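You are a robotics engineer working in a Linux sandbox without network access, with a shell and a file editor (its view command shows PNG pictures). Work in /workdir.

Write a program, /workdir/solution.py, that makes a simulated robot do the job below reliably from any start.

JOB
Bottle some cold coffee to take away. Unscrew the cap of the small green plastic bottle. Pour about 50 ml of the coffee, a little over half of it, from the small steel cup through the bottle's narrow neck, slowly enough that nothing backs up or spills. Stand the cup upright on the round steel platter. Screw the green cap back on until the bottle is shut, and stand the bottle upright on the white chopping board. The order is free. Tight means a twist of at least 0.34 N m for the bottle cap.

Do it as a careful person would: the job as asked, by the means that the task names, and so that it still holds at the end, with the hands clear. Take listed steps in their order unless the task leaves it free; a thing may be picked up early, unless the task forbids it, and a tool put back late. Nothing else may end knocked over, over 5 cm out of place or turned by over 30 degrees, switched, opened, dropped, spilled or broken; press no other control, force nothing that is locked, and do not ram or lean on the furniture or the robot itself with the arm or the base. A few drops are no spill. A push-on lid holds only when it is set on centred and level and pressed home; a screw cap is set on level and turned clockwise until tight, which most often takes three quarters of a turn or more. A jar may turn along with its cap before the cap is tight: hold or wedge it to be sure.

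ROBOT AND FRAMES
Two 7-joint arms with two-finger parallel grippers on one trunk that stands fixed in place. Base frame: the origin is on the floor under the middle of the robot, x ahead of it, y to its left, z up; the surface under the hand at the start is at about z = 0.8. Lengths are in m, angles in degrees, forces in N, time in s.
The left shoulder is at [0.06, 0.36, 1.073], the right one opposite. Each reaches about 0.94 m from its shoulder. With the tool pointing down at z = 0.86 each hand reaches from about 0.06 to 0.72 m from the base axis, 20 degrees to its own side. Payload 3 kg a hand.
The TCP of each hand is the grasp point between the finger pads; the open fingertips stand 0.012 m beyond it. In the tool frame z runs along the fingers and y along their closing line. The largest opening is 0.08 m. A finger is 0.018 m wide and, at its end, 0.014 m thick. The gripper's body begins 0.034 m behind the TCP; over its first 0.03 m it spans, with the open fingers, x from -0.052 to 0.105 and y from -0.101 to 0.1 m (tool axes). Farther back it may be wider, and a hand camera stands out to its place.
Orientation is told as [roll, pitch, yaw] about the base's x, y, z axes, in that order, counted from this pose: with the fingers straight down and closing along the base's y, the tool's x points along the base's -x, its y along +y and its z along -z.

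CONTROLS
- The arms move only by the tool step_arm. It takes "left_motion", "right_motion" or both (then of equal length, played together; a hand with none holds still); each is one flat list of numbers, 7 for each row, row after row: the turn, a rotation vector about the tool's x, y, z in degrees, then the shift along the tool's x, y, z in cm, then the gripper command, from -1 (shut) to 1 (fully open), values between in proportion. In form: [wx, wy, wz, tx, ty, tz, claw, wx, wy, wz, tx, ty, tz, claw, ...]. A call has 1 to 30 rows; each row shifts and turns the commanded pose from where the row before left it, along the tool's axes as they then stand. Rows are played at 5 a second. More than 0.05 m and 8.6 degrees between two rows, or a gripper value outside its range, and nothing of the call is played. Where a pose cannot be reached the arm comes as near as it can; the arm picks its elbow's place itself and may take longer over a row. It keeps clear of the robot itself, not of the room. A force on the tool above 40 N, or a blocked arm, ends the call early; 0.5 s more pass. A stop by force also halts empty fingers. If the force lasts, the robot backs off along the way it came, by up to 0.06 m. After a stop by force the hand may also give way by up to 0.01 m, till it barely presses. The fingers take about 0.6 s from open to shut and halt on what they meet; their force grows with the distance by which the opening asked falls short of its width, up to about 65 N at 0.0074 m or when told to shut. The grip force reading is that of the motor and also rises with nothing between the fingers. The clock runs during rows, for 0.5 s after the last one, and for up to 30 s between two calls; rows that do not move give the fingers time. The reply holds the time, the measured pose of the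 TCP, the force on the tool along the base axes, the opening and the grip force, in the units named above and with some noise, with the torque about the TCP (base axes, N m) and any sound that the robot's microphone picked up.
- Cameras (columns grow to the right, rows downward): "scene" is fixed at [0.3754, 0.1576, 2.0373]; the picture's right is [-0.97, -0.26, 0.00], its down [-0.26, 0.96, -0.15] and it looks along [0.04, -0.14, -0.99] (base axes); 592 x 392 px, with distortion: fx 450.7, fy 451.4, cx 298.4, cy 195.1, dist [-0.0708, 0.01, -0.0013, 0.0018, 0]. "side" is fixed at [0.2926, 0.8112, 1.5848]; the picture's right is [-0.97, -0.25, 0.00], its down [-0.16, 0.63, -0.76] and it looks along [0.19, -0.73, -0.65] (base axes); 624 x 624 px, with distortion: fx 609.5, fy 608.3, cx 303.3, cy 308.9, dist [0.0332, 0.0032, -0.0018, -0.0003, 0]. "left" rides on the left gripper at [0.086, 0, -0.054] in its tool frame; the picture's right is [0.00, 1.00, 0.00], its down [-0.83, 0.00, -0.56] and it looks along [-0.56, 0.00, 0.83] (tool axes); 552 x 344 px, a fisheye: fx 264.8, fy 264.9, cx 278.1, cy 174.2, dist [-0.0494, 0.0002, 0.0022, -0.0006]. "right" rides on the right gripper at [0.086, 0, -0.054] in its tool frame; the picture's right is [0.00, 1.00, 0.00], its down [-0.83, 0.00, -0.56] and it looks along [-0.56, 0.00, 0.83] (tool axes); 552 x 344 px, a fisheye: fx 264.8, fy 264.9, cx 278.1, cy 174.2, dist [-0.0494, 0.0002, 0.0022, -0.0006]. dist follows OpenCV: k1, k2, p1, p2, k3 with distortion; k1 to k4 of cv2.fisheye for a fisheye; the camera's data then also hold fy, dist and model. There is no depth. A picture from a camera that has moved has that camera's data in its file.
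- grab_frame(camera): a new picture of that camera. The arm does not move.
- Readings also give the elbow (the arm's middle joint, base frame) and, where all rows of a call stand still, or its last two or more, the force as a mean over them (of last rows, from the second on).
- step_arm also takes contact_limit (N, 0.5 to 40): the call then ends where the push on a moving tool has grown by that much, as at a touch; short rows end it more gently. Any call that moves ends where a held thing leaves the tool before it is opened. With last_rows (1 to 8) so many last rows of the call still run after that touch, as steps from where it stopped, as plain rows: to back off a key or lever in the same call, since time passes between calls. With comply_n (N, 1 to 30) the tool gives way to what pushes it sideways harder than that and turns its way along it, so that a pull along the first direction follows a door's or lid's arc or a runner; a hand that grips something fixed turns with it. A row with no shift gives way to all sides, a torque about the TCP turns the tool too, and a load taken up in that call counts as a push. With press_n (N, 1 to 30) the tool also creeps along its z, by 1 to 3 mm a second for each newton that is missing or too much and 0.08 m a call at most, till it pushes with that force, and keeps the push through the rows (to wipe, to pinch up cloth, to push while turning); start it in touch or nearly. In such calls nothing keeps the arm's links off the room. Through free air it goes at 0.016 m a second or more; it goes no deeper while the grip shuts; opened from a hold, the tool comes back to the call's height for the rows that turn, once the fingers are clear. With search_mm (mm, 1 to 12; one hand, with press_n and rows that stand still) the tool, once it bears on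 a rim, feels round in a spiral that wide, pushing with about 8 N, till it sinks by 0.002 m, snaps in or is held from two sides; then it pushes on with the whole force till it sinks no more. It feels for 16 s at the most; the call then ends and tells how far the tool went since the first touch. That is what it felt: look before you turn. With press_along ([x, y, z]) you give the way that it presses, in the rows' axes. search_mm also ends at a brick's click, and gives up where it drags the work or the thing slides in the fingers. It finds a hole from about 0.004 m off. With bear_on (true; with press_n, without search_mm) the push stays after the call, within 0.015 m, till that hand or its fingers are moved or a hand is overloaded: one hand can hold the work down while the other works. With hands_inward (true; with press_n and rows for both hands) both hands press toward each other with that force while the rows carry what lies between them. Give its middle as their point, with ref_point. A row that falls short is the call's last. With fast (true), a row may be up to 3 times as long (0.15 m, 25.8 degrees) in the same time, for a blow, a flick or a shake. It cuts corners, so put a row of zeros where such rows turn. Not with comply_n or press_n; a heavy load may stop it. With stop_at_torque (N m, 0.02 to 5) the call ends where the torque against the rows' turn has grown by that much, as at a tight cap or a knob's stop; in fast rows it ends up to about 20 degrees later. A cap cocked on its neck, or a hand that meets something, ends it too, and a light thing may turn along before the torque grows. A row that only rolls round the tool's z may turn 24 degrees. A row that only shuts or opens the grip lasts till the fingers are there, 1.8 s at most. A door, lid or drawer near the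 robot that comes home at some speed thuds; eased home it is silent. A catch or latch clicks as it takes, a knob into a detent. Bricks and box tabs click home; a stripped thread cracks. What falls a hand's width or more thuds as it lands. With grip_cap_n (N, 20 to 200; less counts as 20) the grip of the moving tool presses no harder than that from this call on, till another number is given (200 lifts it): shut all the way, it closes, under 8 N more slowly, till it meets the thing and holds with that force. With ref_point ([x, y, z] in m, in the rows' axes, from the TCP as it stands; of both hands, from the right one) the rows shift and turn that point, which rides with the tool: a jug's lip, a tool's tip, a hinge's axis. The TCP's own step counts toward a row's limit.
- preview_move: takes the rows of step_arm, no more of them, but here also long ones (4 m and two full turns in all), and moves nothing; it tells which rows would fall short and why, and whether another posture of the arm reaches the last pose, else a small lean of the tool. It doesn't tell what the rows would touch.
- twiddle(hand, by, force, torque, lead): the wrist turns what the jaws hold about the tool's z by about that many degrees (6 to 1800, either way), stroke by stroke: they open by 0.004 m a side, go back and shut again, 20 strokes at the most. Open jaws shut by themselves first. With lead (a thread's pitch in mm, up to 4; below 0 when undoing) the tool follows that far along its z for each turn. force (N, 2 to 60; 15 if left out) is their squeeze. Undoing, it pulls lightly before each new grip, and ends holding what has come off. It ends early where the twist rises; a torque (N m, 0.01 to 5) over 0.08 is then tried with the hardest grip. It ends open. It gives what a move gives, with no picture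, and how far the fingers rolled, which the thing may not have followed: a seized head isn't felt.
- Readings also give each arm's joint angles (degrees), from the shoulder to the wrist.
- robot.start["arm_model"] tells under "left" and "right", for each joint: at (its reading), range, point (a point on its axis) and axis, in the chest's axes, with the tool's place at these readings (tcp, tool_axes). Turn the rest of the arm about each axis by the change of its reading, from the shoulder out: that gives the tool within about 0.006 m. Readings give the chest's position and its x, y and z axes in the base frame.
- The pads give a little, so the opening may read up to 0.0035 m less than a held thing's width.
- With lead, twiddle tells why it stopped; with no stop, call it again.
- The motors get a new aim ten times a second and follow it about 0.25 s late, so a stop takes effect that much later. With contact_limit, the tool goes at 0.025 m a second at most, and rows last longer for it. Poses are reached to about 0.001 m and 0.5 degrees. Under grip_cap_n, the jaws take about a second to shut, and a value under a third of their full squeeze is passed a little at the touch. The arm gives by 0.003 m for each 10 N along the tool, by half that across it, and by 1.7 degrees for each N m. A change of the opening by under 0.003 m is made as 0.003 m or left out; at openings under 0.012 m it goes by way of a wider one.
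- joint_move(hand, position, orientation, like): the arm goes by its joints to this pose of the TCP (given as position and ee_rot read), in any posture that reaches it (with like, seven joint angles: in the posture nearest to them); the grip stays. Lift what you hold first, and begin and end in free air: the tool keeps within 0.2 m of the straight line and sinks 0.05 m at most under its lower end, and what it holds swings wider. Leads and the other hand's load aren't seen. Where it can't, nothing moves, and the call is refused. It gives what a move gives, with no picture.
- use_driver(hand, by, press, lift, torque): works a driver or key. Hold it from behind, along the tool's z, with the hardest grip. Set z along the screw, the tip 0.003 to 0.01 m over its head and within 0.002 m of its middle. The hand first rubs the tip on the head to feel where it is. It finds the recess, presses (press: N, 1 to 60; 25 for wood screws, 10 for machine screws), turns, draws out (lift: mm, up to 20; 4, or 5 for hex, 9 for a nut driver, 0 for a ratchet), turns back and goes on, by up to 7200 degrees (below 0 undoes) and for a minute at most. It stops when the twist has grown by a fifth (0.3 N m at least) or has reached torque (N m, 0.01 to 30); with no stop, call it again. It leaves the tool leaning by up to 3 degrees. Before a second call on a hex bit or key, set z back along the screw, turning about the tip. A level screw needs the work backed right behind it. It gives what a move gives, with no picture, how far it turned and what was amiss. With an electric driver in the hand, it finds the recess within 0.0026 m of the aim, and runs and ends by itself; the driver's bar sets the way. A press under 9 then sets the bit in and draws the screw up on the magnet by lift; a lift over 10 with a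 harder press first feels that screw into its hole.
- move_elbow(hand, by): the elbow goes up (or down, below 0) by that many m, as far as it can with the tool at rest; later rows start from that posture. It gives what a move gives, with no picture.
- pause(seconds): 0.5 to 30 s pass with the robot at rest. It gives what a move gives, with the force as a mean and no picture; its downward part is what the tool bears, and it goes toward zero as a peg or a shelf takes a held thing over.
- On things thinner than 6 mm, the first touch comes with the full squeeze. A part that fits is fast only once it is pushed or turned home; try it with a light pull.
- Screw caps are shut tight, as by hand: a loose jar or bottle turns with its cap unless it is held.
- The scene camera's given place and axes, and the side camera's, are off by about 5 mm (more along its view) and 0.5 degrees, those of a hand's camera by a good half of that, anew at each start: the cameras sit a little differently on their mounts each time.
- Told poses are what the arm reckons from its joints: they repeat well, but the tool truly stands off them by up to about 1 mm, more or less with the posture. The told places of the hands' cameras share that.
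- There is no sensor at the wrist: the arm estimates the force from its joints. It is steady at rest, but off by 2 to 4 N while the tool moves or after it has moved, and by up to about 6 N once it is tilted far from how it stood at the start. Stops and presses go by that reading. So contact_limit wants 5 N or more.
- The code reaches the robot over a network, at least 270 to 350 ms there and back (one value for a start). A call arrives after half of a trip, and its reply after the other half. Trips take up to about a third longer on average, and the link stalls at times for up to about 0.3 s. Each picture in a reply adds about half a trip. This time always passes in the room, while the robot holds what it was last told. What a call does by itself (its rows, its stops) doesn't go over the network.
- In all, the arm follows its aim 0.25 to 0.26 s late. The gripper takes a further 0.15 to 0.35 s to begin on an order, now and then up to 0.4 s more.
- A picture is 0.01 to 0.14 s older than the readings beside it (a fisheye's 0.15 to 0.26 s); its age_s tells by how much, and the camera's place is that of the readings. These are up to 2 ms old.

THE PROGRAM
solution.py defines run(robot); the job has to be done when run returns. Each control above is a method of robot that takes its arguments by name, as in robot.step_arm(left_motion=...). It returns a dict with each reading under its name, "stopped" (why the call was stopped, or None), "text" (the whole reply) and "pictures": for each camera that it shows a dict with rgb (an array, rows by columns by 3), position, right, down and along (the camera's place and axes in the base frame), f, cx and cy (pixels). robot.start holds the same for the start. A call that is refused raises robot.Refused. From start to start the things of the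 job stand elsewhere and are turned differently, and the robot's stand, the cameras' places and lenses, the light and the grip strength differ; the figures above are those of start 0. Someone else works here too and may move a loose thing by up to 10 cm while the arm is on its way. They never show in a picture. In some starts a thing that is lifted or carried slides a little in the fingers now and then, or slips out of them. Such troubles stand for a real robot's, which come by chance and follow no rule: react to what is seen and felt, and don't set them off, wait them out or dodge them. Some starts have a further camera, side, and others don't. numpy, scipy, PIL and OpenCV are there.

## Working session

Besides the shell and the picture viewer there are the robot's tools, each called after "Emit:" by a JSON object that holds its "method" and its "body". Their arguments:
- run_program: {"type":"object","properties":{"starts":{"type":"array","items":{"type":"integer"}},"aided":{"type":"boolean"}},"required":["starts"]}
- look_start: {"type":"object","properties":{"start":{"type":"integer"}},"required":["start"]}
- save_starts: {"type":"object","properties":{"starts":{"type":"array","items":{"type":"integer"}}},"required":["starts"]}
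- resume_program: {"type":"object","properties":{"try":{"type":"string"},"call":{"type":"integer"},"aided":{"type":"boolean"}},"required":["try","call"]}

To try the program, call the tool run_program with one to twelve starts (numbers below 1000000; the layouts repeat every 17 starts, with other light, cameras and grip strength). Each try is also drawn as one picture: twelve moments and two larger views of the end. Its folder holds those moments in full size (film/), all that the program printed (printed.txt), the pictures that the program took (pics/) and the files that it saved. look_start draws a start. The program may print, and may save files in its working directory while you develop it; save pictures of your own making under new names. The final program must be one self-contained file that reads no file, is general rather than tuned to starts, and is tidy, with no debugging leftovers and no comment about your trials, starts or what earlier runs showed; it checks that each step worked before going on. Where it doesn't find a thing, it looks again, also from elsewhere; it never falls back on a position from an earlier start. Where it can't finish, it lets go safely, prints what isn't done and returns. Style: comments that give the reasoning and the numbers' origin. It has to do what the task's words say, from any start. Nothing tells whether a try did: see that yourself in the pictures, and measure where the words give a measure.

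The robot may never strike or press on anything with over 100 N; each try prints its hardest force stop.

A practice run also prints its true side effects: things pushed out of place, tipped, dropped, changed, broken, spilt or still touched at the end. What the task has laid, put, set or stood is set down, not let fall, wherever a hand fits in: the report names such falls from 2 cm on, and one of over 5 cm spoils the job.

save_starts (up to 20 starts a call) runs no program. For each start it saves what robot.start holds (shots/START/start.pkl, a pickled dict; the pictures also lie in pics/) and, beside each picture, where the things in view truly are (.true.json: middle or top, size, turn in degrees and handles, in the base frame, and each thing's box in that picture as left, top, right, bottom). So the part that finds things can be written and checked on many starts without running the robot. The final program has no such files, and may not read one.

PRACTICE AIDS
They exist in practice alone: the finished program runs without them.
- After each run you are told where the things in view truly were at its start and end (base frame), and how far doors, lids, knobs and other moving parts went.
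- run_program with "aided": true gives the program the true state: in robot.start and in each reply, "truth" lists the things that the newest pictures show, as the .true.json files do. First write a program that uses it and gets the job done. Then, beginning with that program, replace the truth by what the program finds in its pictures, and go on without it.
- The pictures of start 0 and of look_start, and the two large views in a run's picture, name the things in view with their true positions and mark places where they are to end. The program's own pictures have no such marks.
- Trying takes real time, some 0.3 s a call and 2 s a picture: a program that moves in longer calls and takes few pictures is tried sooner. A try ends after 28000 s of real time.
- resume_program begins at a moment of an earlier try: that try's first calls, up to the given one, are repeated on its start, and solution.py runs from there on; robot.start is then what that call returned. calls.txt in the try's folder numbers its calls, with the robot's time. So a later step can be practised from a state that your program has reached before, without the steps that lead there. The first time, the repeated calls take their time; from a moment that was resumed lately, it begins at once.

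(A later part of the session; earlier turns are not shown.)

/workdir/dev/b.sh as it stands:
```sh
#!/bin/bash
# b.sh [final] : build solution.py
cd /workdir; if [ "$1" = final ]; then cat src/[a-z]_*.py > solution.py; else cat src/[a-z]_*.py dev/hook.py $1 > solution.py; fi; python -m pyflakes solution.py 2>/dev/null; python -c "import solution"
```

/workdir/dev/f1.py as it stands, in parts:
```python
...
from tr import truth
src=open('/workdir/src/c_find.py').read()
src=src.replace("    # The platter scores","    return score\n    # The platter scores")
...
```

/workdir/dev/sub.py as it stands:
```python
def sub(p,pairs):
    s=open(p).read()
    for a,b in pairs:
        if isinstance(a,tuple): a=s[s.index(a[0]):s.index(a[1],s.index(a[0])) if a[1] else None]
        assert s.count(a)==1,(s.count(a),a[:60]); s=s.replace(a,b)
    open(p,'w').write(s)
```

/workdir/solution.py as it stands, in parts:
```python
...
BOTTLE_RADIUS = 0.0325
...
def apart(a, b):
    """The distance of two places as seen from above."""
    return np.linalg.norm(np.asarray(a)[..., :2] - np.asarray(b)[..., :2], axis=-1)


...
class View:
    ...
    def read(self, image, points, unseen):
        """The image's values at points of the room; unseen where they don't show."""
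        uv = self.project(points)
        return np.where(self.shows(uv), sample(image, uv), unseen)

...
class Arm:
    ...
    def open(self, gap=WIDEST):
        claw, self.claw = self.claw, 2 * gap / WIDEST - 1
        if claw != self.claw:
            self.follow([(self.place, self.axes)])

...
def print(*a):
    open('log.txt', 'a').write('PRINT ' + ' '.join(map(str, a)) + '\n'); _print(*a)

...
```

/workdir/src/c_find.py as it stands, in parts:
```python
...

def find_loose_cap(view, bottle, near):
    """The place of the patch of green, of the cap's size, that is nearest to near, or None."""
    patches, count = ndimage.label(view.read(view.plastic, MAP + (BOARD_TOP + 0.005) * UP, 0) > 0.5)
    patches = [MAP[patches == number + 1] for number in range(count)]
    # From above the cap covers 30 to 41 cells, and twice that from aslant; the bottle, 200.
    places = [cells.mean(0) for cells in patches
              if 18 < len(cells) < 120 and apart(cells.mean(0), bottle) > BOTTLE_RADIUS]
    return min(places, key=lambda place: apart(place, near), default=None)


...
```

Emit:
{"method": "resume_program", "body": {"try": "048_start215", "call": 114, "aided": true}}

```text
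start 215: the program ran to its end; ended at 442 s after 121 calls; force stops 0; side effects: none; picture: runs/067_start215/film.png
truly, at the start (base frame, m): lime juice bottle middle [0.409, 0.142, 0.871], turned 91.0 degrees; steel cup middle [0.433, 0.362, 0.838], turned 156.0 degrees; platter top [0.458, 0.63, 0.804], turned -94.0 degrees; white chopping board top [0.463, -0.35, 0.814], turned 180.0 degrees; slice of bread middle [0.717, -0.187, 1.004]; left press lid middle [0.817, -0.134, 1.051], turned to 17.5 degrees (shut 0.0, open 42.0); slice of bread middle [0.719, -0.186, 0.991]; slice of bread middle [0.719, -0.187, 0.979]; slice of bread middle [0.719, -0.187, 0.966]; bottle cap middle [0.409, 0.142, 0.938], turned 91.0 degrees; left press dial middle [0.611, -0.15, 0.864], turned to 0.0 degrees (shut 0.0, open 240.0); drip tray middle [0.628, -0.254, 0.915], turned 180.0 degrees; spice jar middle [0.9, 0.425, 1.5], turned -92.0 degrees; spice jar middle [0.9, 0.35, 1.5], turned -98.0 degrees
truly, at the end (base frame, m): lime juice bottle middle [0.46, -0.344, 0.885], turned -10.0 degrees; steel cup middle [0.464, 0.628, 0.842], turned -169.0 degrees; platter top [0.458, 0.63, 0.804], turned -94.0 degrees; white chopping board top [0.463, -0.35, 0.814], turned 180.0 degrees; bottle cap middle [0.46, -0.344, 0.952], turned 26.0 degrees; salt pot cap middle [0.499, -0.516, 0.965], turned 180.0 degrees; drip tray middle [0.628, -0.254, 0.915], turned 180.0 degrees; salt pot middle [0.499, -0.516, 0.887], turned 180.0 degrees; chopping board middle [0.463, -0.388, 0.807], turned 180.0 degrees; right press dial middle [0.61, -0.415, 0.864], turned to 0.0 degrees (shut 0.0, open 240.0); slice of bread middle [0.717, -0.187, 1.004]; slice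 of bread middle [0.719, -0.186, 0.991]; left press dial middle [0.611, -0.15, 0.864], turned to 0.0 degrees (shut 0.0, open 240.0); slice of bread middle [0.719, -0.187, 0.979]; slice of bread middle [0.719, -0.187, 0.966]; right press lid middle [0.82, -0.378, 1.058], turned to 20.5 degrees (shut 0.0, open 42.0)
truly, parts that move: left press lid turns from 0 (shut) to 42 (open) degrees: 17.5 at the start, 17.5 to 17.5 on the way, 17.5 at the end; left press dial turns from 0 (shut) to 240 (open) degrees: 0 at the start, 0 to 0 on the way, 0 at the end; left counter drawer slides from 0 (shut) to 380 (open) mm: 0 at the start, 0 to 0 on the way, 0 at the end; right press dial turns from 0 (shut) to 240 (open) degrees: 0 at the start, 0 to 0 on the way, 0 at the end; right press lid turns from 0 (shut) to 42 (open) degrees: 20.5 at the start, 20.5 to 20.5 on the way, 20.5 at the end; right counter drawer slides from 0 (shut) to 380 (open) mm: 0 at the start, 0 to 0 on the way, 0 at the end
True
Trying to screw_on: test loss
Shut the cap with about 0.6 N m.
True
Trying to stand_bottle: the right arm stopped: stopped in row 5 (right hand): the held thing left the tool; the commanded pose is now the measured one
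True
```

```bash
cd /workdir && python - <<'E'
exec(open('dev/sub.py').read())
sub('src/c_find.py',[("apart(cells.mean(0), bottle) > BOTTLE_RADIUS]","apart(cells.mean(0), bottle) > 2 * BOTTLE_RADIUS]"),
('def find_loose_cap(view, bottle, near):\n    """The place of the patch of green, of the cap\'s size, that is nearest to near, or None."""',
 'def find_loose_cap(view, bottle, lost_at):\n    """The place of the nearest patch of green that has the cap\'s size, or None."""'),
("apart(place, near), default","apart(place, lost_at), default")])
E
dev/b.sh final; awk 'length>100' solution.py; grep -n "log(" solution.py | grep -v np.log; grep -n -A34 "def fetch_cap" solution.py; grep -n -A22 "def find_loose_cap" solution.py
```

```text
1262:    def fetch_cap(self):
1263-        """Find the cap, which has fallen from the right hand, and pick it up."""
1264-        right, tall = self.right, self.others()
1265-        self.leave_bottle()
1266-        lost_at = right.place
1267-        right.move(at_height(lost_at, 1.15))
1268-        for _, y in sorted(LOOKOUTS, key=lambda ys: abs(ys[1] - lost_at[1])):
1269-            right.move(*lookout(y))
1270-            cap = find_loose_cap(right.look(), self.bottle, lost_at)
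1271-            if cap is not None:
1272-                break
1273-        else:
1274-            raise Unfinished("no sight of the cap")
1275-        # Pointing down, the hand's body lies 0.09 m farther forward than a sideways one's.
1276-        yaw = max((0, -30, 30, -60, 60, 90),
1277-                  key=lambda yaw: min(hand_room(cap + 0.09 * level(yaw), yaw, tall), 0.015))
1278-        cap = self.ground(cap)
1279-        right.move(cap + 0.21 * UP, downward(yaw))
1280-        for height, close in ((0.05, False), (CAP_GRIP + 0.002, True)):
1281-            cap, right_way_up = fit_loose_cap(right.look(), cap)
1282-            if close and not right_way_up:
1283-                raise Unfinished("the cap has fallen on its side or its back")
1284-            if right.feel(cap + height * UP, limit=8):
1285-                raise Unfinished("the hand has no room at the cap")
1286-        right.shut(CAP_FORCE)
1287-        right.move(cap + 0.21 * UP, speed=0.12)
1288-        if not self.has_cap:
1289-            raise Unfinished("no hold on the cap")
1290-
1291-    def set_cap_on(self):
1292-        """Lower the held cap over the neck, level and centred, until it bears on the thread."""
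1293-        right = self.right
1294-        yaw, usual = self.wound(self.bottle, 0.5), (CAP_GRIP * UP, FINGERS_DOWN)
1295-        self.centre_over_bottle(yaw)
1296-        foot, axes = fit_held_cap(right.look(), usual[0]) or usual
517:def find_loose_cap(view, bottle, lost_at):
518-    """The place of the nearest patch of green that has the cap's size, or None."""
519-    patches, count = ndimage.label(view.read(view.plastic, MAP + (BOARD_TOP + 0.005) * UP, 0) > 0.5)
520-    patches = [MAP[patches == number + 1] for number in range(count)]
521-    # From above the cap covers 30 to 41 cells, and twice that from aslant; the bottle, 200.
522-    places = [cells.mean(0) for cells in patches
523-              if 18 < len(cells) < 120 and apart(cells.mean(0), bottle) > 2 * BOTTLE_RADIUS]
524-    return min(places, key=lambda place: apart(place, lost_at), default=None)
525-
526-
527-def fit_loose_cap(view, guess):
528-    """The foot of the loose cap, and whether it lies the right way up."""
529-    foot, share = fit_green(view, CAP, upright, guess, [0.01, 0.01, 0.0005])
530-    inner, outer = (view.read(view.light, foot + part * CAP_RADIUS * RING + CAP_HEIGHT * UP, 0)
531-                    for part in (0.6, 0.9))
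532-    # On its side, half of the outline fits; on its back, the hollow is half as light.
533-    return foot, share > 0.75 and np.median(outer - inner) < 0.25
534-
535-
536-def find_cup(view, last_seen=None):
537-    """The standing cup's foot, or None: a dark pool with light steel all round it."""
538-    spots = np.repeat(SPOTS[within_shove(last_seen)], 2, axis=0) + (COUNTER + CUP_HEIGHT) * UP
539-    # Coffee 30 or 50 mm down shows on the near side of the opening.
```

Emit:
{"method": "run_program", "body": {"starts": [217,218,219,220,221,222,223,224,225,226]}}

```text
start 217: the program ran to its end; ended at 289 s after 161 calls; force stops 0; side effects: none; picture: runs/068_start217/film.png
truly, at the start (base frame, m): lime juice bottle middle [0.414, 0.27, 0.871], turned 9.0 degrees; steel cup middle [0.509, 0.328, 0.838], turned 96.0 degrees; platter top [0.44, 0.701, 0.804], turned -85.0 degrees; white chopping board top [0.442, -0.319, 0.814], turned -174.0 degrees; bottle cap middle [0.414, 0.27, 0.938], turned 9.0 degrees; slice of bread middle [0.717, -0.186, 1.004]; slice of bread middle [0.719, -0.186, 0.991]; slice of bread middle [0.719, -0.187, 0.979]; left press dial middle [0.611, -0.15, 0.864], turned to 0.0 degrees (shut 0.0, open 240.0); slice of bread middle [0.719, -0.186, 0.966]; left press lid middle [0.817, -0.133, 1.051], turned to 17.5 degrees (shut 0.0, open 42.0); slice of bread middle [0.661, 0.122, 0.81]; drip tray middle [0.628, -0.254, 0.915], turned -180.0 degrees
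truly, at the end (base frame, m): lime juice bottle middle [0.44, -0.313, 0.885], turned -145.0 degrees; steel cup middle [0.441, 0.7, 0.842], turned 142.0 degrees; platter top [0.44, 0.701, 0.804], turned -85.0 degrees; white chopping board top [0.442, -0.319, 0.814], turned -174.0 degrees; bottle cap middle [0.44, -0.313, 0.952], turned -53.0 degrees; salt pot cap middle [0.495, -0.481, 0.965], turned -174.0 degrees; drip tray middle [0.628, -0.254, 0.915], turned -180.0 degrees; salt pot middle [0.495, -0.481, 0.887], turned -174.0 degrees; chopping board middle [0.446, -0.357, 0.807], turned -174.0 degrees; right press dial middle [0.611, -0.415, 0.864], turned to 0.0 degrees (shut 0.0, open 240.0); left press dial middle [0.611, -0.15, 0.864], turned to 0.0 degrees (shut 0.0, open 240.0); slice of bread middle [0.717, -0.186, 1.004]; slice of bread middle [0.719, -0.186, 0.991]; slice of bread middle [0.719, -0.187, 0.979]; slice of bread middle [0.719, -0.186, 0.966]; right press lid middle [0.82, -0.377, 1.058], turned to 20.5 degrees (shut 0.0, open 42.0)
truly, parts that move: left press dial turns from 0 (shut) to 240 (open) degrees: 0 at the start, 0 to 0 on the way, 0 at the end; left press lid turns from 0 (shut) to 42 (open) degrees: 17.5 at the start, 17.5 to 17.5 on the way, 17.5 at the end; right press dial turns from 0 (shut) to 240 (open) degrees: 0 at the start, 0 to 0 on the way, 0 at the end; right press lid turns from 0 (shut) to 42 (open) degrees: 20.5 at the start, 20.5 to 20.5 on the way, 20.5 at the end; right counter drawer slides from 0 (shut) to 380 (open) mm: 0 at the start, 0 to 0 on the way, 0 at the end; left counter drawer slides from 0 (shut) to 380 (open) mm: 0 at the start, 0 to 0 on the way, 0 at the end
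Poured about 48 ml.
Shut the cap with about 0.7 N m.
Done.

start 218: the program ran to its end; ended at 286 s after 158 calls; force stops 0; side effects: none; picture: runs/068_start218/film.png
truly, at the start (base frame, m): lime juice bottle middle [0.404, -0.02, 0.871], turned 39.0 degrees; steel cup middle [0.491, 0.152, 0.838], turned -83.0 degrees; platter top [0.386, 0.48, 0.804], turned 171.0 degrees; white chopping board top [0.408, -0.451, 0.814], turned 172.0 degrees; left press lid middle [0.767, -0.334, 1.051], turned to 17.5 degrees (shut 0.0, open 42.0); slice of bread middle [0.667, -0.387, 1.004]; slice of bread middle [0.669, -0.386, 0.991]; slice of bread middle [0.669, -0.387, 0.979]; lid middle [0.9, 0.3, 1.067], turned -85.0 degrees; slice of bread middle [0.669, -0.387, 0.966]; spice jar middle [0.85, 0.225, 1.5], turned -92.0 degrees; spice jar middle [0.85, 0.3, 1.5], turned -86.0 degrees; spice jar middle [0.85, 0.15, 1.5], turned -98.0 degrees; spice jar middle [0.85, 0.375, 1.5], turned -80.0 degrees; slice of cheese middle [0.65, 0.225, 0.811]; slice of cheese middle [0.65, 0.225, 0.808]
truly, at the end (base frame, m): lime juice bottle middle [0.411, -0.443, 0.885], turned -87.0 degrees; steel cup middle [0.392, 0.479, 0.842], turned -43.0 degrees; platter top [0.386, 0.48, 0.804], turned 171.0 degrees; white chopping board top [0.408, -0.451, 0.814], turned 172.0 degrees; bottle cap middle [0.411, -0.443, 0.952], turned 13.0 degrees; salt pot cap middle [0.42, -0.62, 0.965], turned 172.0 degrees; drip tray middle [0.578, -0.454, 0.915], turned 180.0 degrees; salt pot middle [0.42, -0.62, 0.887], turned 172.0 degrees; chopping board middle [0.403, -0.488, 0.807], turned 172.0 degrees; left press dial middle [0.56, -0.35, 0.864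], turned to 0.0 degrees (shut 0.0, open 240.0); slice of bread middle [0.667, -0.387, 1.004]; slice of bread middle [0.669, -0.386, 0.991]; slice of bread middle [0.669, -0.387, 0.979]; slice of bread middle [0.669, -0.387, 0.966]; right press dial middle [0.56, -0.615, 0.864], turned to 0.0 degrees (shut 0.0, open 240.0); left press lid middle [0.767, -0.334, 1.051], turned to 17.5 degrees (shut 0.0, open 42.0)
truly, parts that move: left press lid turns from 0 (shut) to 42 (open) degrees: 17.5 at the start, 17.5 to 17.5 on the way, 17.5 at the end; left press dial turns from 0 (shut) to 240 (open) degrees: 0 at the start, 0 to 0 on the way, 0 at the end; right press lid turns from 0 (shut) to 42 (open) degrees: 20.5 at the start, 20.5 to 20.5 on the way, 20.5 at the end; right counter drawer slides from 0 (shut) to 380 (open) mm: 0 at the start, 0 to 0 on the way, 0 at the end; right press dial turns from 0 (shut) to 240 (open) degrees: 0 at the start, 0 to 0 on the way, 0 at the end; left counter drawer slides from 0 (shut) to 380 (open) mm: 0 at the start, 0 to 0 on the way, 0 at the end
Trying to unscrew the cap: the right arm fell short
Poured about 51 ml.
Shut the cap with about 0.6 N m.
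Done.

start 219: the program ran to its end; ended at 299 s after 156 calls; force stops 0; side effects: none; picture: runs/068_start219/film.png
truly, at the start (base frame, m): lime juice bottle middle [0.543, -0.031, 0.871], turned 75.0 degrees; steel cup middle [0.521, 0.251, 0.838], turned -46.0 degrees; platter top [0.455, 0.604, 0.804], turned 0.0 degrees; white chopping board top [0.445, -0.424, 0.814], turned -174.0 degrees; bottle cap middle [0.543, -0.031, 0.938], turned 75.0 degrees; slice of bread middle [0.717, -0.287, 1.004]; slice of bread middle [0.719, -0.286, 0.991]; left press lid middle [0.817, -0.234, 1.051], turned to 17.5 degrees (shut 0.0, open 42.0); slice of bread middle [0.719, -0.287, 0.979]; slice of bread middle [0.719, -0.287, 0.966]; left press dial middle [0.611, -0.25, 0.864], turned to 0.0 degrees (shut 0.0, open 240.0); drip tray middle [0.628, -0.354, 0.915], turned 180.0 degrees; slice of cheese middle [0.7, 0.325, 0.811]; slice of cheese middle [0.7, 0.325, 0.808]; side plate middle [0.7, 0.325, 0.81], turned 180.0 degrees
truly, at the end (base frame, m): lime juice bottle middle [0.443, -0.419, 0.885], turned -40.0 degrees; steel cup middle [0.464, 0.605, 0.842], turned -1.0 degrees; platter top [0.455, 0.604, 0.804], turned 0.0 degrees; white chopping board top [0.445, -0.424, 0.814], turned -174.0 degrees; bottle cap middle [0.443, -0.419, 0.952], turned 54.0 degrees; salt pot cap middle [0.497, -0.586, 0.965], turned -174.0 degrees; drip tray middle [0.628, -0.354, 0.915], turned 180.0 degrees; salt pot middle [0.497, -0.586, 0.887], turned -174.0 degrees; chopping board middle [0.449, -0.462, 0.807], turned -174.0 degrees; right press dial middle [0.61, -0.515, 0.864], turned to 0.0 degrees (shut 0.0, open 240.0); left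 press dial middle [0.611, -0.25, 0.864], turned to 0.0 degrees (shut 0.0, open 240.0); slice of bread middle [0.717, -0.287, 1.004]; slice of bread middle [0.719, -0.286, 0.991]; slice of bread middle [0.719, -0.287, 0.979]; slice of bread middle [0.719, -0.287, 0.966]; slice of bread middle [0.661, 0.021, 0.81]
truly, parts that move: left press lid turns from 0 (shut) to 42 (open) degrees: 17.5 at the start, 17.5 to 17.5 on the way, 17.5 at the end; left press dial turns from 0 (shut) to 240 (open) degrees: 0 at the start, 0 to 0 on the way, 0 at the end; right press dial turns from 0 (shut) to 240 (open) degrees: 0 at the start, 0 to 0 on the way, 0 at the end; right press lid turns from 0 (shut) to 42 (open) degrees: 20.5 at the start, 20.5 to 20.5 on the way, 20.5 at the end; right counter drawer slides from 0 (shut) to 380 (open) mm: 0 at the start, 0 to 0 on the way, 0 at the end; left counter drawer slides from 0 (shut) to 380 (open) mm: 0 at the start, 0 to 0 on the way, 0 at the end
Poured about 51 ml.
Shut the cap with about 0.6 N m.
Done.

start 220: the program ran to its end; ended at 313 s after 173 calls; force stops 0; side effects: none; picture: runs/068_start220/film.png
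truly, at the start (base frame, m): lime juice bottle middle [0.583, -0.044, 0.871], turned -176.0 degrees; steel cup middle [0.55, 0.215, 0.838], turned 45.0 degrees; platter top [0.465, 0.565, 0.804], turned 88.0 degrees; white chopping board top [0.513, -0.5, 0.814], turned 180.0 degrees; bottle cap middle [0.583, -0.044, 0.938], turned -176.0 degrees; slice of bread middle [0.767, -0.337, 1.004]; slice of bread middle [0.769, -0.336, 0.991]; slice of bread middle [0.769, -0.337, 0.979]; slice of bread middle [0.769, -0.337, 0.966]; left press lid middle [0.867, -0.284, 1.051], turned to 17.5 degrees (shut 0.0, open 42.0); left press dial middle [0.66, -0.3, 0.864], turned to 0.0 degrees (shut 0.0, open 240.0); drip tray middle [0.678, -0.404, 0.915], turned 180.0 degrees; slice of cheese middle [0.75, 0.275, 0.811]; slice of cheese middle [0.75, 0.275, 0.808]; side plate middle [0.75, 0.275, 0.81], turned 180.0 degrees
truly, at the end (base frame, m): lime juice bottle middle [0.512, -0.492, 0.885], turned 77.0 degrees; steel cup middle [0.468, 0.564, 0.842], turned 90.0 degrees; platter top [0.465, 0.565, 0.804], turned 88.0 degrees; white chopping board top [0.513, -0.5, 0.814], turned 180.0 degrees; bottle cap middle [0.512, -0.492, 0.952], turned 166.0 degrees; salt pot cap middle [0.549, -0.666, 0.965], turned 180.0 degrees; drip tray middle [0.678, -0.404, 0.915], turned 180.0 degrees; salt pot middle [0.549, -0.666, 0.887], turned 180.0 degrees; right press dial middle [0.66, -0.565, 0.864], turned to 0.0 degrees (shut 0.0, open 240.0); chopping board middle [0.513, -0.538, 0.807], turned 180.0 degrees; slice of bread middle [0.767, -0.337, 1.004]; slice of bread middle [0.769, -0.336, 0.991]; slice of bread middle [0.769, -0.337, 0.979]; left press dial middle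 [0.66, -0.3, 0.864], turned to 0.0 degrees (shut 0.0, open 240.0); slice of bread middle [0.769, -0.337, 0.966]; slice of bread middle [0.711, -0.029, 0.81]
truly, parts that move: left press lid turns from 0 (shut) to 42 (open) degrees: 17.5 at the start, 17.5 to 17.5 on the way, 17.5 at the end; left press dial turns from 0 (shut) to 240 (open) degrees: 0 at the start, 0 to 0 on the way, 0 at the end; right press dial turns from 0 (shut) to 240 (open) degrees: 0 at the start, 0 to 0 on the way, 0 at the end; right counter drawer slides from 0 (shut) to 380 (open) mm: 0 at the start, 0 to 0 on the way, 0 at the end; left counter drawer slides from 0 (shut) to 380 (open) mm: 0 at the start, 0 to 0 on the way, 0 at the end
Poured about 51 ml.
Shut the cap with about 0.6 N m.
Trying to stand the bottle on the board: the right arm stopped: stopped in row 6 (right hand): the held thing left the tool; the commanded pose is now the measured one
Done.

start 221: the program ran to its end; ended at 288 s after 155 calls; force stops 0; side effects: none; picture: runs/068_start221/film.png
truly, at the start (base frame, m): lime juice bottle middle [0.523, -0.014, 0.871], turned -157.0 degrees; steel cup middle [0.478, 0.149, 0.838], turned -26.0 degrees; platter top [0.507, 0.396, 0.804], turned 95.0 degrees; white chopping board top [0.553, -0.357, 0.814], turned -173.0 degrees; bottle cap middle [0.523, -0.014, 0.938], turned -157.0 degrees; slice of bread middle [0.767, -0.387, 1.004]; slice of bread middle [0.769, -0.386, 0.991]; left press lid middle [0.867, -0.334, 1.051], turned to 17.5 degrees (shut 0.0, open 42.0); slice of bread middle [0.769, -0.387, 0.979]; slice of bread middle [0.769, -0.387, 0.966]; left press dial middle [0.66, -0.35, 0.864], turned to 0.0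 degrees (shut 0.0, open 240.0); drip tray middle [0.678, -0.454, 0.915], turned 180.0 degrees; salt pot cap middle [0.61, -0.517, 0.965], turned -173.0 degrees; slice of bread middle [0.711, -0.079, 0.81]; steel platter middle [0.507, 0.396, 0.811], turned 95.0 degrees
truly, at the end (base frame, m): lime juice bottle middle [0.551, -0.348, 0.885], turned 96.0 degrees; steel cup middle [0.509, 0.391, 0.842], turned 7.0 degrees; platter top [0.507, 0.396, 0.804], turned 95.0 degrees; white chopping board top [0.553, -0.357, 0.814], turned -173.0 degrees; bottle cap middle [0.551, -0.348, 0.952], turned -173.0 degrees; salt pot cap middle [0.61, -0.517, 0.965], turned -173.0 degrees; drip tray middle [0.678, -0.454, 0.915], turned 180.0 degrees; left press dial middle [0.66, -0.35, 0.864], turned to 0.0 degrees (shut 0.0, open 240.0); slice of bread middle [0.767, -0.387, 1.004]; slice of bread middle [0.769, -0.386, 0.991]; slice of bread middle [0.769, -0.387, 0.979]; slice of bread middle [0.769, -0.387, 0.966]; salt pot middle [0.61, -0.517, 0.887], turned -173.0 degrees; chopping board middle [0.558, -0.394, 0.807], turned -173.0 degrees; left press lid middle [0.867, -0.334, 1.051], turned to 17.5 degrees (shut 0.0, open 42.0); right press lid middle [0.87, -0.578, 1.058], turned to 20.5 degrees (shut 0.0, open 42.0)
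truly, parts that move: left press lid turns from 0 (shut) to 42 (open) degrees: 17.5 at the start, 17.5 to 17.5 on the way, 17.5 at the end; left press dial turns from 0 (shut) to 240 (open) degrees: 0 at the start, 0 to 0 on the way, 0 at the end; right counter drawer slides from 0 (shut) to 380 (open) mm: 0 at the start, 0 to 0 on the way, 0 at the end; left counter drawer slides from 0 (shut) to 380 (open) mm: 0 at the start, 0 to 0 on the way, 0 at the end; right press lid turns from 0 (shut) to 42 (open) degrees: 20.5 at the start, 20.5 to 20.5 on the way, 20.5 at the end
Poured about 50 ml.
Shut the cap with about 0.8 N m.
Done.

start 222: the program ran to its end; ended at 283 s after 156 calls; force stops 0; side effects: none; picture: runs/068_start222/film.png
truly, at the start (base frame, m): lime juice bottle middle [0.485, -0.077, 0.871], turned 23.0 degrees; steel cup middle [0.499, 0.177, 0.838], turned 53.0 degrees; platter top [0.43, 0.587, 0.804], turned -88.0 degrees; white chopping board top [0.472, -0.4, 0.814], turned -171.0 degrees; slice of bread middle [0.717, -0.337, 1.004]; slice of bread middle [0.719, -0.336, 0.991]; slice of bread middle [0.719, -0.337, 0.979]; left press lid middle [0.817, -0.284, 1.051], turned to 17.5 degrees (shut 0.0, open 42.0); slice of bread middle [0.719, -0.337, 0.966]; bottle cap middle [0.485, -0.077, 0.938], turned 23.0 degrees; drip tray middle [0.628, -0.404, 0.915], turned 180.0 degrees; left press dial middle [0.61, -0.3, 0.864], turned to 0.0 degrees (shut 0.0, open 240.0); lid middle [0.95, 0.35, 1.067], turned -85.0 degrees; salt pot cap middle [0.533, -0.558, 0.965], turned -171.0 degrees; slice of cheese middle [0.7, 0.275, 0.811]; slice of cheese middle [0.7, 0.275, 0.808]
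truly, at the end (base frame, m): lime juice bottle middle [0.463, -0.397, 0.885], turned -92.0 degrees; steel cup middle [0.432, 0.583, 0.842], turned 103.0 degrees; platter top [0.43, 0.587, 0.804], turned -88.0 degrees; white chopping board top [0.472, -0.4, 0.814], turned -171.0 degrees; bottle cap middle [0.463, -0.397, 0.952], turned 11.0 degrees; salt pot cap middle [0.533, -0.558, 0.965], turned -171.0 degrees; drip tray middle [0.628, -0.404, 0.915], turned 180.0 degrees; salt pot middle [0.533, -0.558, 0.887], turned -171.0 degrees; chopping board middle [0.478, -0.437, 0.807], turned -171.0 degrees; left press dial middle [0.61, -0.3, 0.864], turned to 0.0 degrees (shut 0.0, open 240.0); slice of bread middle [0.717, -0.337, 1.004]; slice of bread middle [0.719, -0.336, 0.991]; slice of bread middle [0.719, -0.337, 0.979]; slice of bread middle [0.719, -0.337, 0.966]; right press dial middle [0.61, -0.565, 0.864], turned to 0.0 degrees (shut 0.0, open 240.0); left press lid middle [0.817, -0.284, 1.051], turned to 17.5 degrees (shut 0.0, open 42.0)
truly, parts that move: left press lid turns from 0 (shut) to 42 (open) degrees: 17.5 at the start, 17.5 to 17.5 on the way, 17.5 at the end; left press dial turns from 0 (shut) to 240 (open) degrees: 0 at the start, 0 to 0 on the way, 0 at the end; right press dial turns from 0 (shut) to 240 (open) degrees: 0 at the start, 0 to 0 on the way, 0 at the end; right press lid turns from 0 (shut) to 42 (open) degrees: 20.5 at the start, 20.5 to 20.5 on the way, 20.5 at the end; right counter drawer slides from 0 (shut) to 380 (open) mm: 0 at the start, 0 to 0 on the way, 0 at the end; left counter drawer slides from 0 (shut) to 380 (open) mm: 0 at the start, 0 to 0 on the way, 0 at the end
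Poured about 50 ml.
Shut the cap with about 0.4 N m.
Done.

start 223: the program ran to its end; ended at 284 s after 157 calls; force stops 0; side effects: none; picture: runs/068_start223/film.png
truly, at the start (base frame, m): lime juice bottle middle [0.48, 0.055, 0.871], turned -165.0 degrees; steel cup middle [0.508, 0.239, 0.838], turned -52.0 degrees; platter top [0.429, 0.614, 0.804], turned 0.0 degrees; white chopping board top [0.479, -0.404, 0.814], turned -7.0 degrees; salt pot cap middle [0.464, -0.235, 0.965], turned -7.0 degrees; left press lid middle [0.817, -0.233, 1.051], turned to 17.5 degrees (shut 0.0, open 42.0); slice of bread middle [0.717, -0.286, 1.004]; bottle cap middle [0.48, 0.055, 0.938], turned -165.0 degrees; slice of bread middle [0.719, -0.286, 0.991]; slice of bread middle [0.719, -0.287, 0.979]; slice of bread middle [0.719, -0.286, 0.966]; left press dial middle [0.611, -0.25, 0.864], turned to 0.0 degrees (shut 0.0, open 240.0); salt pot middle [0.464, -0.235, 0.887], turned -7.0 degrees; drip tray middle [0.628, -0.354, 0.915], turned -180.0 degrees; slice of bread middle [0.661, 0.022, 0.81]; slice of tomato middle [0.645, 0.49, 0.808], turned -180.0 degrees
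truly, at the end (base frame, m): lime juice bottle middle [0.479, -0.407, 0.885], turned 70.0 degrees; steel cup middle [0.437, 0.615, 0.842], turned -2.0 degrees; platter top [0.429, 0.614, 0.804], turned 0.0 degrees; bottle cap middle [0.479, -0.407, 0.952], turned 164.0 degrees; salt pot cap middle [0.464, -0.235, 0.965], turned -7.0 degrees; drip tray middle [0.628, -0.354, 0.915], turned -180.0 degrees; salt pot middle [0.464, -0.235, 0.887], turned -7.0 degrees; chopping board middle [0.484, -0.366, 0.807], turned -7.0 degrees; right press dial middle [0.611, -0.515, 0.864], turned to 0.0 degrees (shut 0.0, open 240.0); slice of bread middle [0.717, -0.286, 1.004]; slice of bread middle [0.719, -0.286, 0.991]; slice of bread middle [0.719, -0.287, 0.979]; left press dial middle [0.611, -0.25, 0.864], turned to 0.0 degrees (shut 0.0, open 240.0); slice of bread middle [0.719, -0.286, 0.966]; right press lid middle [0.82, -0.477, 1.058], turned to 20.5 degrees (shut 0.0, open 42.0); left press lid middle [0.817, -0.233, 1.051], turned to 17.5 degrees (shut 0.0, open 42.0)
truly, parts that move: left press lid turns from 0 (shut) to 42 (open) degrees: 17.5 at the start, 17.5 to 17.5 on the way, 17.5 at the end; left press dial turns from 0 (shut) to 240 (open) degrees: 0 at the start, 0 to 0 on the way, 0 at the end; right press dial turns from 0 (shut) to 240 (open) degrees: 0 at the start, 0 to 0 on the way, 0 at the end; right press lid turns from 0 (shut) to 42 (open) degrees: 20.5 at the start, 20.5 to 20.5 on the way, 20.5 at the end; right counter drawer slides from 0 (shut) to 380 (open) mm: 0 at the start, 0 to 0 on the way, 0 at the end; left counter drawer slides from 0 (shut) to 380 (open) mm: 0 at the start, 0 to 0 on the way, 0 at the end
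Poured about 51 ml.
Shut the cap with about 0.6 N m.
Done.

start 224: the program ran to its end; ended at 283 s after 155 calls; force stops 0; side effects: none; picture: runs/068_start224/film.png
truly, at the start (base frame, m): lime juice bottle middle [0.436, -0.1, 0.871], turned 58.0 degrees; steel cup middle [0.419, 0.153, 0.838], turned -167.0 degrees; platter top [0.4, 0.416, 0.804], turned -97.0 degrees; white chopping board top [0.413, -0.55, 0.814], turned -180.0 degrees; slice of bread middle [0.667, -0.386, 1.004]; slice of bread middle [0.669, -0.386, 0.991]; slice of bread middle [0.669, -0.387, 0.979]; left press lid middle [0.767, -0.333, 1.051], turned to 17.5 degrees (shut 0.0, open 42.0); slice of bread middle [0.669, -0.386, 0.966]; drip tray middle [0.578, -0.454, 0.915], turned -180.0 degrees; left press dial middle [0.561, -0.35, 0.864], turned to 0.0 degrees (shut 0.0, open 240.0); bottle cap middle [0.436, -0.1, 0.938], turned 58.0 degrees; lid middle [0.9, 0.3, 1.067], turned -85.0 degrees; right press lid middle [0.77, -0.577, 1.058], turned to 20.5 degrees (shut 0.0, open 42.0)
truly, at the end (base frame, m): lime juice bottle middle [0.415, -0.539, 0.885], turned -58.0 degrees; steel cup middle [0.404, 0.412, 0.842], turned -128.0 degrees; platter top [0.4, 0.416, 0.804], turned -97.0 degrees; white chopping board top [0.413, -0.55, 0.814], turned 180.0 degrees; bottle cap middle [0.415, -0.539, 0.952], turned 37.0 degrees; salt pot cap middle [0.449, -0.716, 0.965], turned 180.0 degrees; drip tray middle [0.578, -0.454, 0.915], turned -180.0 degrees; salt pot middle [0.449, -0.716, 0.887], turned 180.0 degrees; right press dial middle [0.561, -0.615, 0.864], turned to 0.0 degrees (shut 0.0, open 240.0); chopping board middle [0.413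, -0.588, 0.807], turned 180.0 degrees; slice of bread middle [0.667, -0.386, 1.004]; slice of bread middle [0.669, -0.386, 0.991]; slice of bread middle [0.669, -0.387, 0.979]; left press dial middle [0.561, -0.35, 0.864], turned to 0.0 degrees (shut 0.0, open 240.0); slice of bread middle [0.669, -0.386, 0.966]; right press lid middle [0.77, -0.577, 1.058], turned to 20.5 degrees (shut 0.0, open 42.0)
truly, parts that move: left press lid turns from 0 (shut) to 42 (open) degrees: 17.5 at the start, 17.5 to 17.5 on the way, 17.5 at the end; left press dial turns from 0 (shut) to 240 (open) degrees: 0 at the start, 0 to 0 on the way, 0 at the end; right press lid turns from 0 (shut) to 42 (open) degrees: 20.5 at the start, 20.5 to 20.5 on the way, 20.5 at the end; right press dial turns from 0 (shut) to 240 (open) degrees: 0 at the start, 0 to 0 on the way, 0 at the end; right counter drawer slides from 0 (shut) to 380 (open) mm: 0 at the start, 0 to 0 on the way, 0 at the end; left counter drawer slides from 0 (shut) to 380 (open) mm: 0 at the start, 0 to 0 on the way, 0 at the end
Poured about 50 ml.
Shut the cap with about 0.6 N m.
Done.

start 225: the program ran to its end; ended at 309 s after 163 calls; force stops 0; side effects: none; picture: runs/068_start225/film.png
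truly, at the start (base frame, m): lime juice bottle middle [0.312, 0.01, 0.871], turned -164.0 degrees; steel cup middle [0.347, 0.272, 0.838], turned 12.0 degrees; platter top [0.32, 0.624, 0.804], turned -87.0 degrees; white chopping board top [0.363, -0.45, 0.814], turned 180.0 degrees; left press lid middle [0.717, -0.234, 1.051], turned to 17.5 degrees (shut 0.0, open 42.0); lid middle [0.85, 0.4, 1.067], turned -85.0 degrees; spice jar middle [0.8, 0.325, 1.5], turned -92.0 degrees; spice jar middle [0.8, 0.4, 1.5], turned -86.0 degrees; slice of bread middle [0.617, -0.287, 1.004]; slice of bread middle [0.619, -0.286, 0.991]; slice of bread middle [0.619, -0.287, 0.979]; slice of bread middle [0.619, -0.287, 0.966]; sandwich press plug middle [0.932, -0.01, 1.16], turned -90.0 degrees; bottle cap middle [0.312, 0.01, 0.938], turned -164.0 degrees; tomato ketchup bottle flip lid middle [0.85, 0.15, 1.0], turned to -0.0 degrees (shut 0.0, open 150.0); slice of bread middle [0.561, 0.022, 0.81]
truly, at the end (base frame, m): lime juice bottle middle [0.362, -0.444, 0.885], turned 54.0 degrees; steel cup middle [0.322, 0.623, 0.842], turned 84.0 degrees; platter top [0.32, 0.624, 0.804], turned -87.0 degrees; white chopping board top [0.363, -0.45, 0.814], turned 180.0 degrees; bottle cap middle [0.362, -0.444, 0.952], turned 139.0 degrees; salt pot cap middle [0.399, -0.616, 0.965], turned 180.0 degrees; drip tray middle [0.528, -0.354, 0.915], turned 180.0 degrees; salt pot middle [0.399, -0.616, 0.887], turned 180.0 degrees; right press dial middle [0.51, -0.515, 0.864], turned to 0.0 degrees (shut 0.0, open 240.0); chopping board middle [0.363, -0.488, 0.807], turned 180.0 degrees; slice of bread middle [0.617, -0.287, 1.004]; slice of bread middle [0.619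, -0.286, 0.991]; slice of bread middle [0.619, -0.287, 0.979]; left press dial middle [0.511, -0.25, 0.864], turned to 0.0 degrees (shut 0.0, open 240.0); slice of bread middle [0.619, -0.287, 0.966]; right press lid middle [0.72, -0.478, 1.058], turned to 20.5 degrees (shut 0.0, open 42.0)
truly, parts that move: left press lid turns from 0 (shut) to 42 (open) degrees: 17.5 at the start, 17.5 to 17.5 on the way, 17.5 at the end; tomato ketchup bottle flip lid turns from 0 (shut) to 150 (open) degrees: -0 at the start, -0 to -0 on the way, -0 at the end; right press lid turns from 0 (shut) to 42 (open) degrees: 20.5 at the start, 20.5 to 20.5 on the way, 20.5 at the end; right press dial turns from 0 (shut) to 240 (open) degrees: 0 at the start, 0 to 0 on the way, 0 at the end; left press dial turns from 0 (shut) to 240 (open) degrees: 0 at the start, 0 to 0 on the way, 0 at the end; right counter drawer slides from 0 (shut) to 380 (open) mm: 0 at the start, 0 to 0 on the way, 0 at the end; left counter drawer slides from 0 (shut) to 380 (open) mm: 0 at the start, 0 to 0 on the way, 0 at the end
Poured about 51 ml.
Shut the cap with about 0.6 N m.
Done.

start 226: the program ran to its end; ended at 296 s after 161 calls; force stops 0; side effects: none; picture: runs/068_start226/film.png
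truly, at the start (base frame, m): lime juice bottle middle [0.337, 0.117, 0.871], turned -150.0 degrees; steel cup middle [0.441, 0.238, 0.838], turned -38.0 degrees; platter top [0.356, 0.5, 0.804], turned -89.0 degrees; white chopping board top [0.363, -0.45, 0.814], turned 180.0 degrees; left press lid middle [0.717, -0.234, 1.051], turned to 17.5 degrees (shut 0.0, open 42.0); slice of bread middle [0.617, -0.287, 1.004]; slice of bread middle [0.619, -0.286, 0.991]; slice of bread middle [0.619, -0.287, 0.979]; slice of bread middle [0.619, -0.287, 0.966]; bottle cap middle [0.337, 0.117, 0.938], turned -150.0 degrees; left press dial middle [0.511, -0.25, 0.864], turned to 0.0 degrees (shut 0.0, open 240.0); slice of bread middle [0.561, 0.022, 0.81]; slice of bread middle [0.676, 0.021, 0.81]; tomato ketchup bottle flip lid middle [0.85, 0.15, 1.0], turned to -0.0 degrees (shut 0.0, open 150.0); drip tray middle [0.528, -0.354, 0.915], turned 180.0 degrees; bread tray middle [0.62, 0.08, 0.807], turned 180.0 degrees
truly, at the end (base frame, m): lime juice bottle middle [0.36, -0.443, 0.885], turned 80.0 degrees; steel cup middle [0.357, 0.496, 0.842], turned -3.0 degrees; platter top [0.356, 0.5, 0.804], turned -89.0 degrees; white chopping board top [0.363, -0.45, 0.814], turned 180.0 degrees; bottle cap middle [0.36, -0.443, 0.952], turned 169.0 degrees; salt pot cap middle [0.399, -0.616, 0.965], turned 180.0 degrees; drip tray middle [0.528, -0.354, 0.915], turned 180.0 degrees; salt pot middle [0.399, -0.616, 0.887], turned 180.0 degrees; chopping board middle [0.363, -0.488, 0.807], turned 180.0 degrees; right press dial middle [0.51, -0.515, 0.864], turned to 0.0 degrees (shut 0.0, open 240.0); slice of bread middle [0.617, -0.287, 1.004]; slice of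 bread middle [0.619, -0.286, 0.991]; left press dial middle [0.511, -0.25, 0.864], turned to 0.0 degrees (shut 0.0, open 240.0); slice of bread middle [0.619, -0.287, 0.979]; slice of bread middle [0.619, -0.287, 0.966]; right press lid middle [0.72, -0.478, 1.058], turned to 20.5 degrees (shut 0.0, open 42.0)
truly, parts that move: left press lid turns from 0 (shut) to 42 (open) degrees: 17.5 at the start, 17.5 to 17.5 on the way, 17.5 at the end; left press dial turns from 0 (shut) to 240 (open) degrees: 0 at the start, 0 to 0 on the way, 0 at the end; tomato ketchup bottle flip lid turns from 0 (shut) to 150 (open) degrees: -0 at the start, -0 to -0 on the way, -0 at the end; right press lid turns from 0 (shut) to 42 (open) degrees: 20.5 at the start, 20.5 to 20.5 on the way, 20.5 at the end; right press dial turns from 0 (shut) to 240 (open) degrees: 0 at the start, 0 to 0 on the way, 0 at the end; right counter drawer slides from 0 (shut) to 380 (open) mm: 0 at the start, 0 to 0 on the way, 0 at the end; left counter drawer slides from 0 (shut) to 380 (open) mm: 0 at the start, 0 to 0 on the way, 0 at the end
Poured about 51 ml.
Shut the cap with about 0.7 N m.
Done.
```

```bash
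cd /workdir; ls; ls runs | tail -15; ls runs/068_* | head -60; wc solution.py
```

```text
dev
keep
pics
runs
shots
solution.py
src
start0
tr.py
063_start207
064_start215
065_start215
066_start215
067_start215
068_start217
068_start218
068_start219
068_start220
068_start221
068_start222
068_start223
068_start224
068_start225
068_start226
runs/068_start217:
calls.txt
film
film.png
pics
printed.txt
solution.py

runs/068_start218:
calls.txt
film
film.png
pics
printed.txt
solution.py

runs/068_start219:
calls.txt
film
film.png
pics
printed.txt
solution.py

runs/068_start220:
calls.txt
film
film.png
pics
printed.txt
solution.py

runs/068_start221:
calls.txt
film
film.png
pics
printed.txt
solution.py

runs/068_start222:
calls.txt
film
film.png
pics
printed.txt
solution.py

runs/068_start223:
calls.txt
film
film.png
pics
printed.txt
solution.py

runs/068_start224:
calls.txt
film
film.png
 1626  9658 77797 solution.py
```

```bash
cd /workdir; ls runs/068_start217/film; for d in runs/068_*; do echo == $d; cmp $d/solution.py solution.py; cat $d/printed.txt; done; python3 -c "
from PIL import Image
import glob
for f in sorted(glob.glob('runs/068_start217/film/*'))+['runs/068_start217/film.png']: print(f, Image.open(f).size)"
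```

```text
00_0s.png
01_20s.png
02_38s.png
03_59s.png
04_78s.png
05_95s.png
06_114s.png
07_137s.png
08_168s.png
09_210s.png
10_248s.png
11_289s.png
== runs/068_start217
Poured about 48 ml.
Shut the cap with about 0.7 N m.
Done.
== runs/068_start218
Trying to unscrew the cap: the right arm fell short
Poured about 51 ml.
Shut the cap with about 0.6 N m.
Done.
== runs/068_start219
Poured about 51 ml.
Shut the cap with about 0.6 N m.
Done.
== runs/068_start220
Poured about 51 ml.
Shut the cap with about 0.6 N m.
Trying to stand the bottle on the board: the right arm stopped: stopped in row 6 (right hand): the held thing left the tool; the commanded pose is now the measured one
Done.
== runs/068_start221
Poured about 50 ml.
Shut the cap with about 0.8 N m.
Done.
== runs/068_start222
Poured about 50 ml.
Shut the cap with about 0.4 N m.
Done.
== runs/068_start223
Poured about 51 ml.
Shut the cap with about 0.6 N m.
Done.
== runs/068_start224
Poured about 50 ml.
Shut the cap with about 0.6 N m.
Done.
== runs/068_start225
Poured about 51 ml.
Shut the cap with about 0.6 N m.
Done.
== runs/068_start226
Poured about 51 ml.
Shut the cap with about 0.7 N m.
Done.
runs/068_start217/film/00_0s.png (640, 400)
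runs/068_start217/film/01_20s.png (640, 400)
runs/068_start217/film/02_38s.png (640, 400)
runs/068_start217/film/03_59s.png (640, 400)
runs/068_start217/film/04_78s.png (640, 400)
runs/068_start217/film/05_95s.png (640, 400)
runs/068_start217/film/06_114s.png (640, 400)
runs/068_start217/film/07_137s.png (640, 400)
runs/068_start217/film/08_168s.png (640, 400)
runs/068_start217/film/09_210s.png (640, 400)
runs/068_start217/film/10_248s.png (640, 400)
runs/068_start217/film/11_289s.png (640, 400)
runs/068_start217/film.png (1280, 1000)
```

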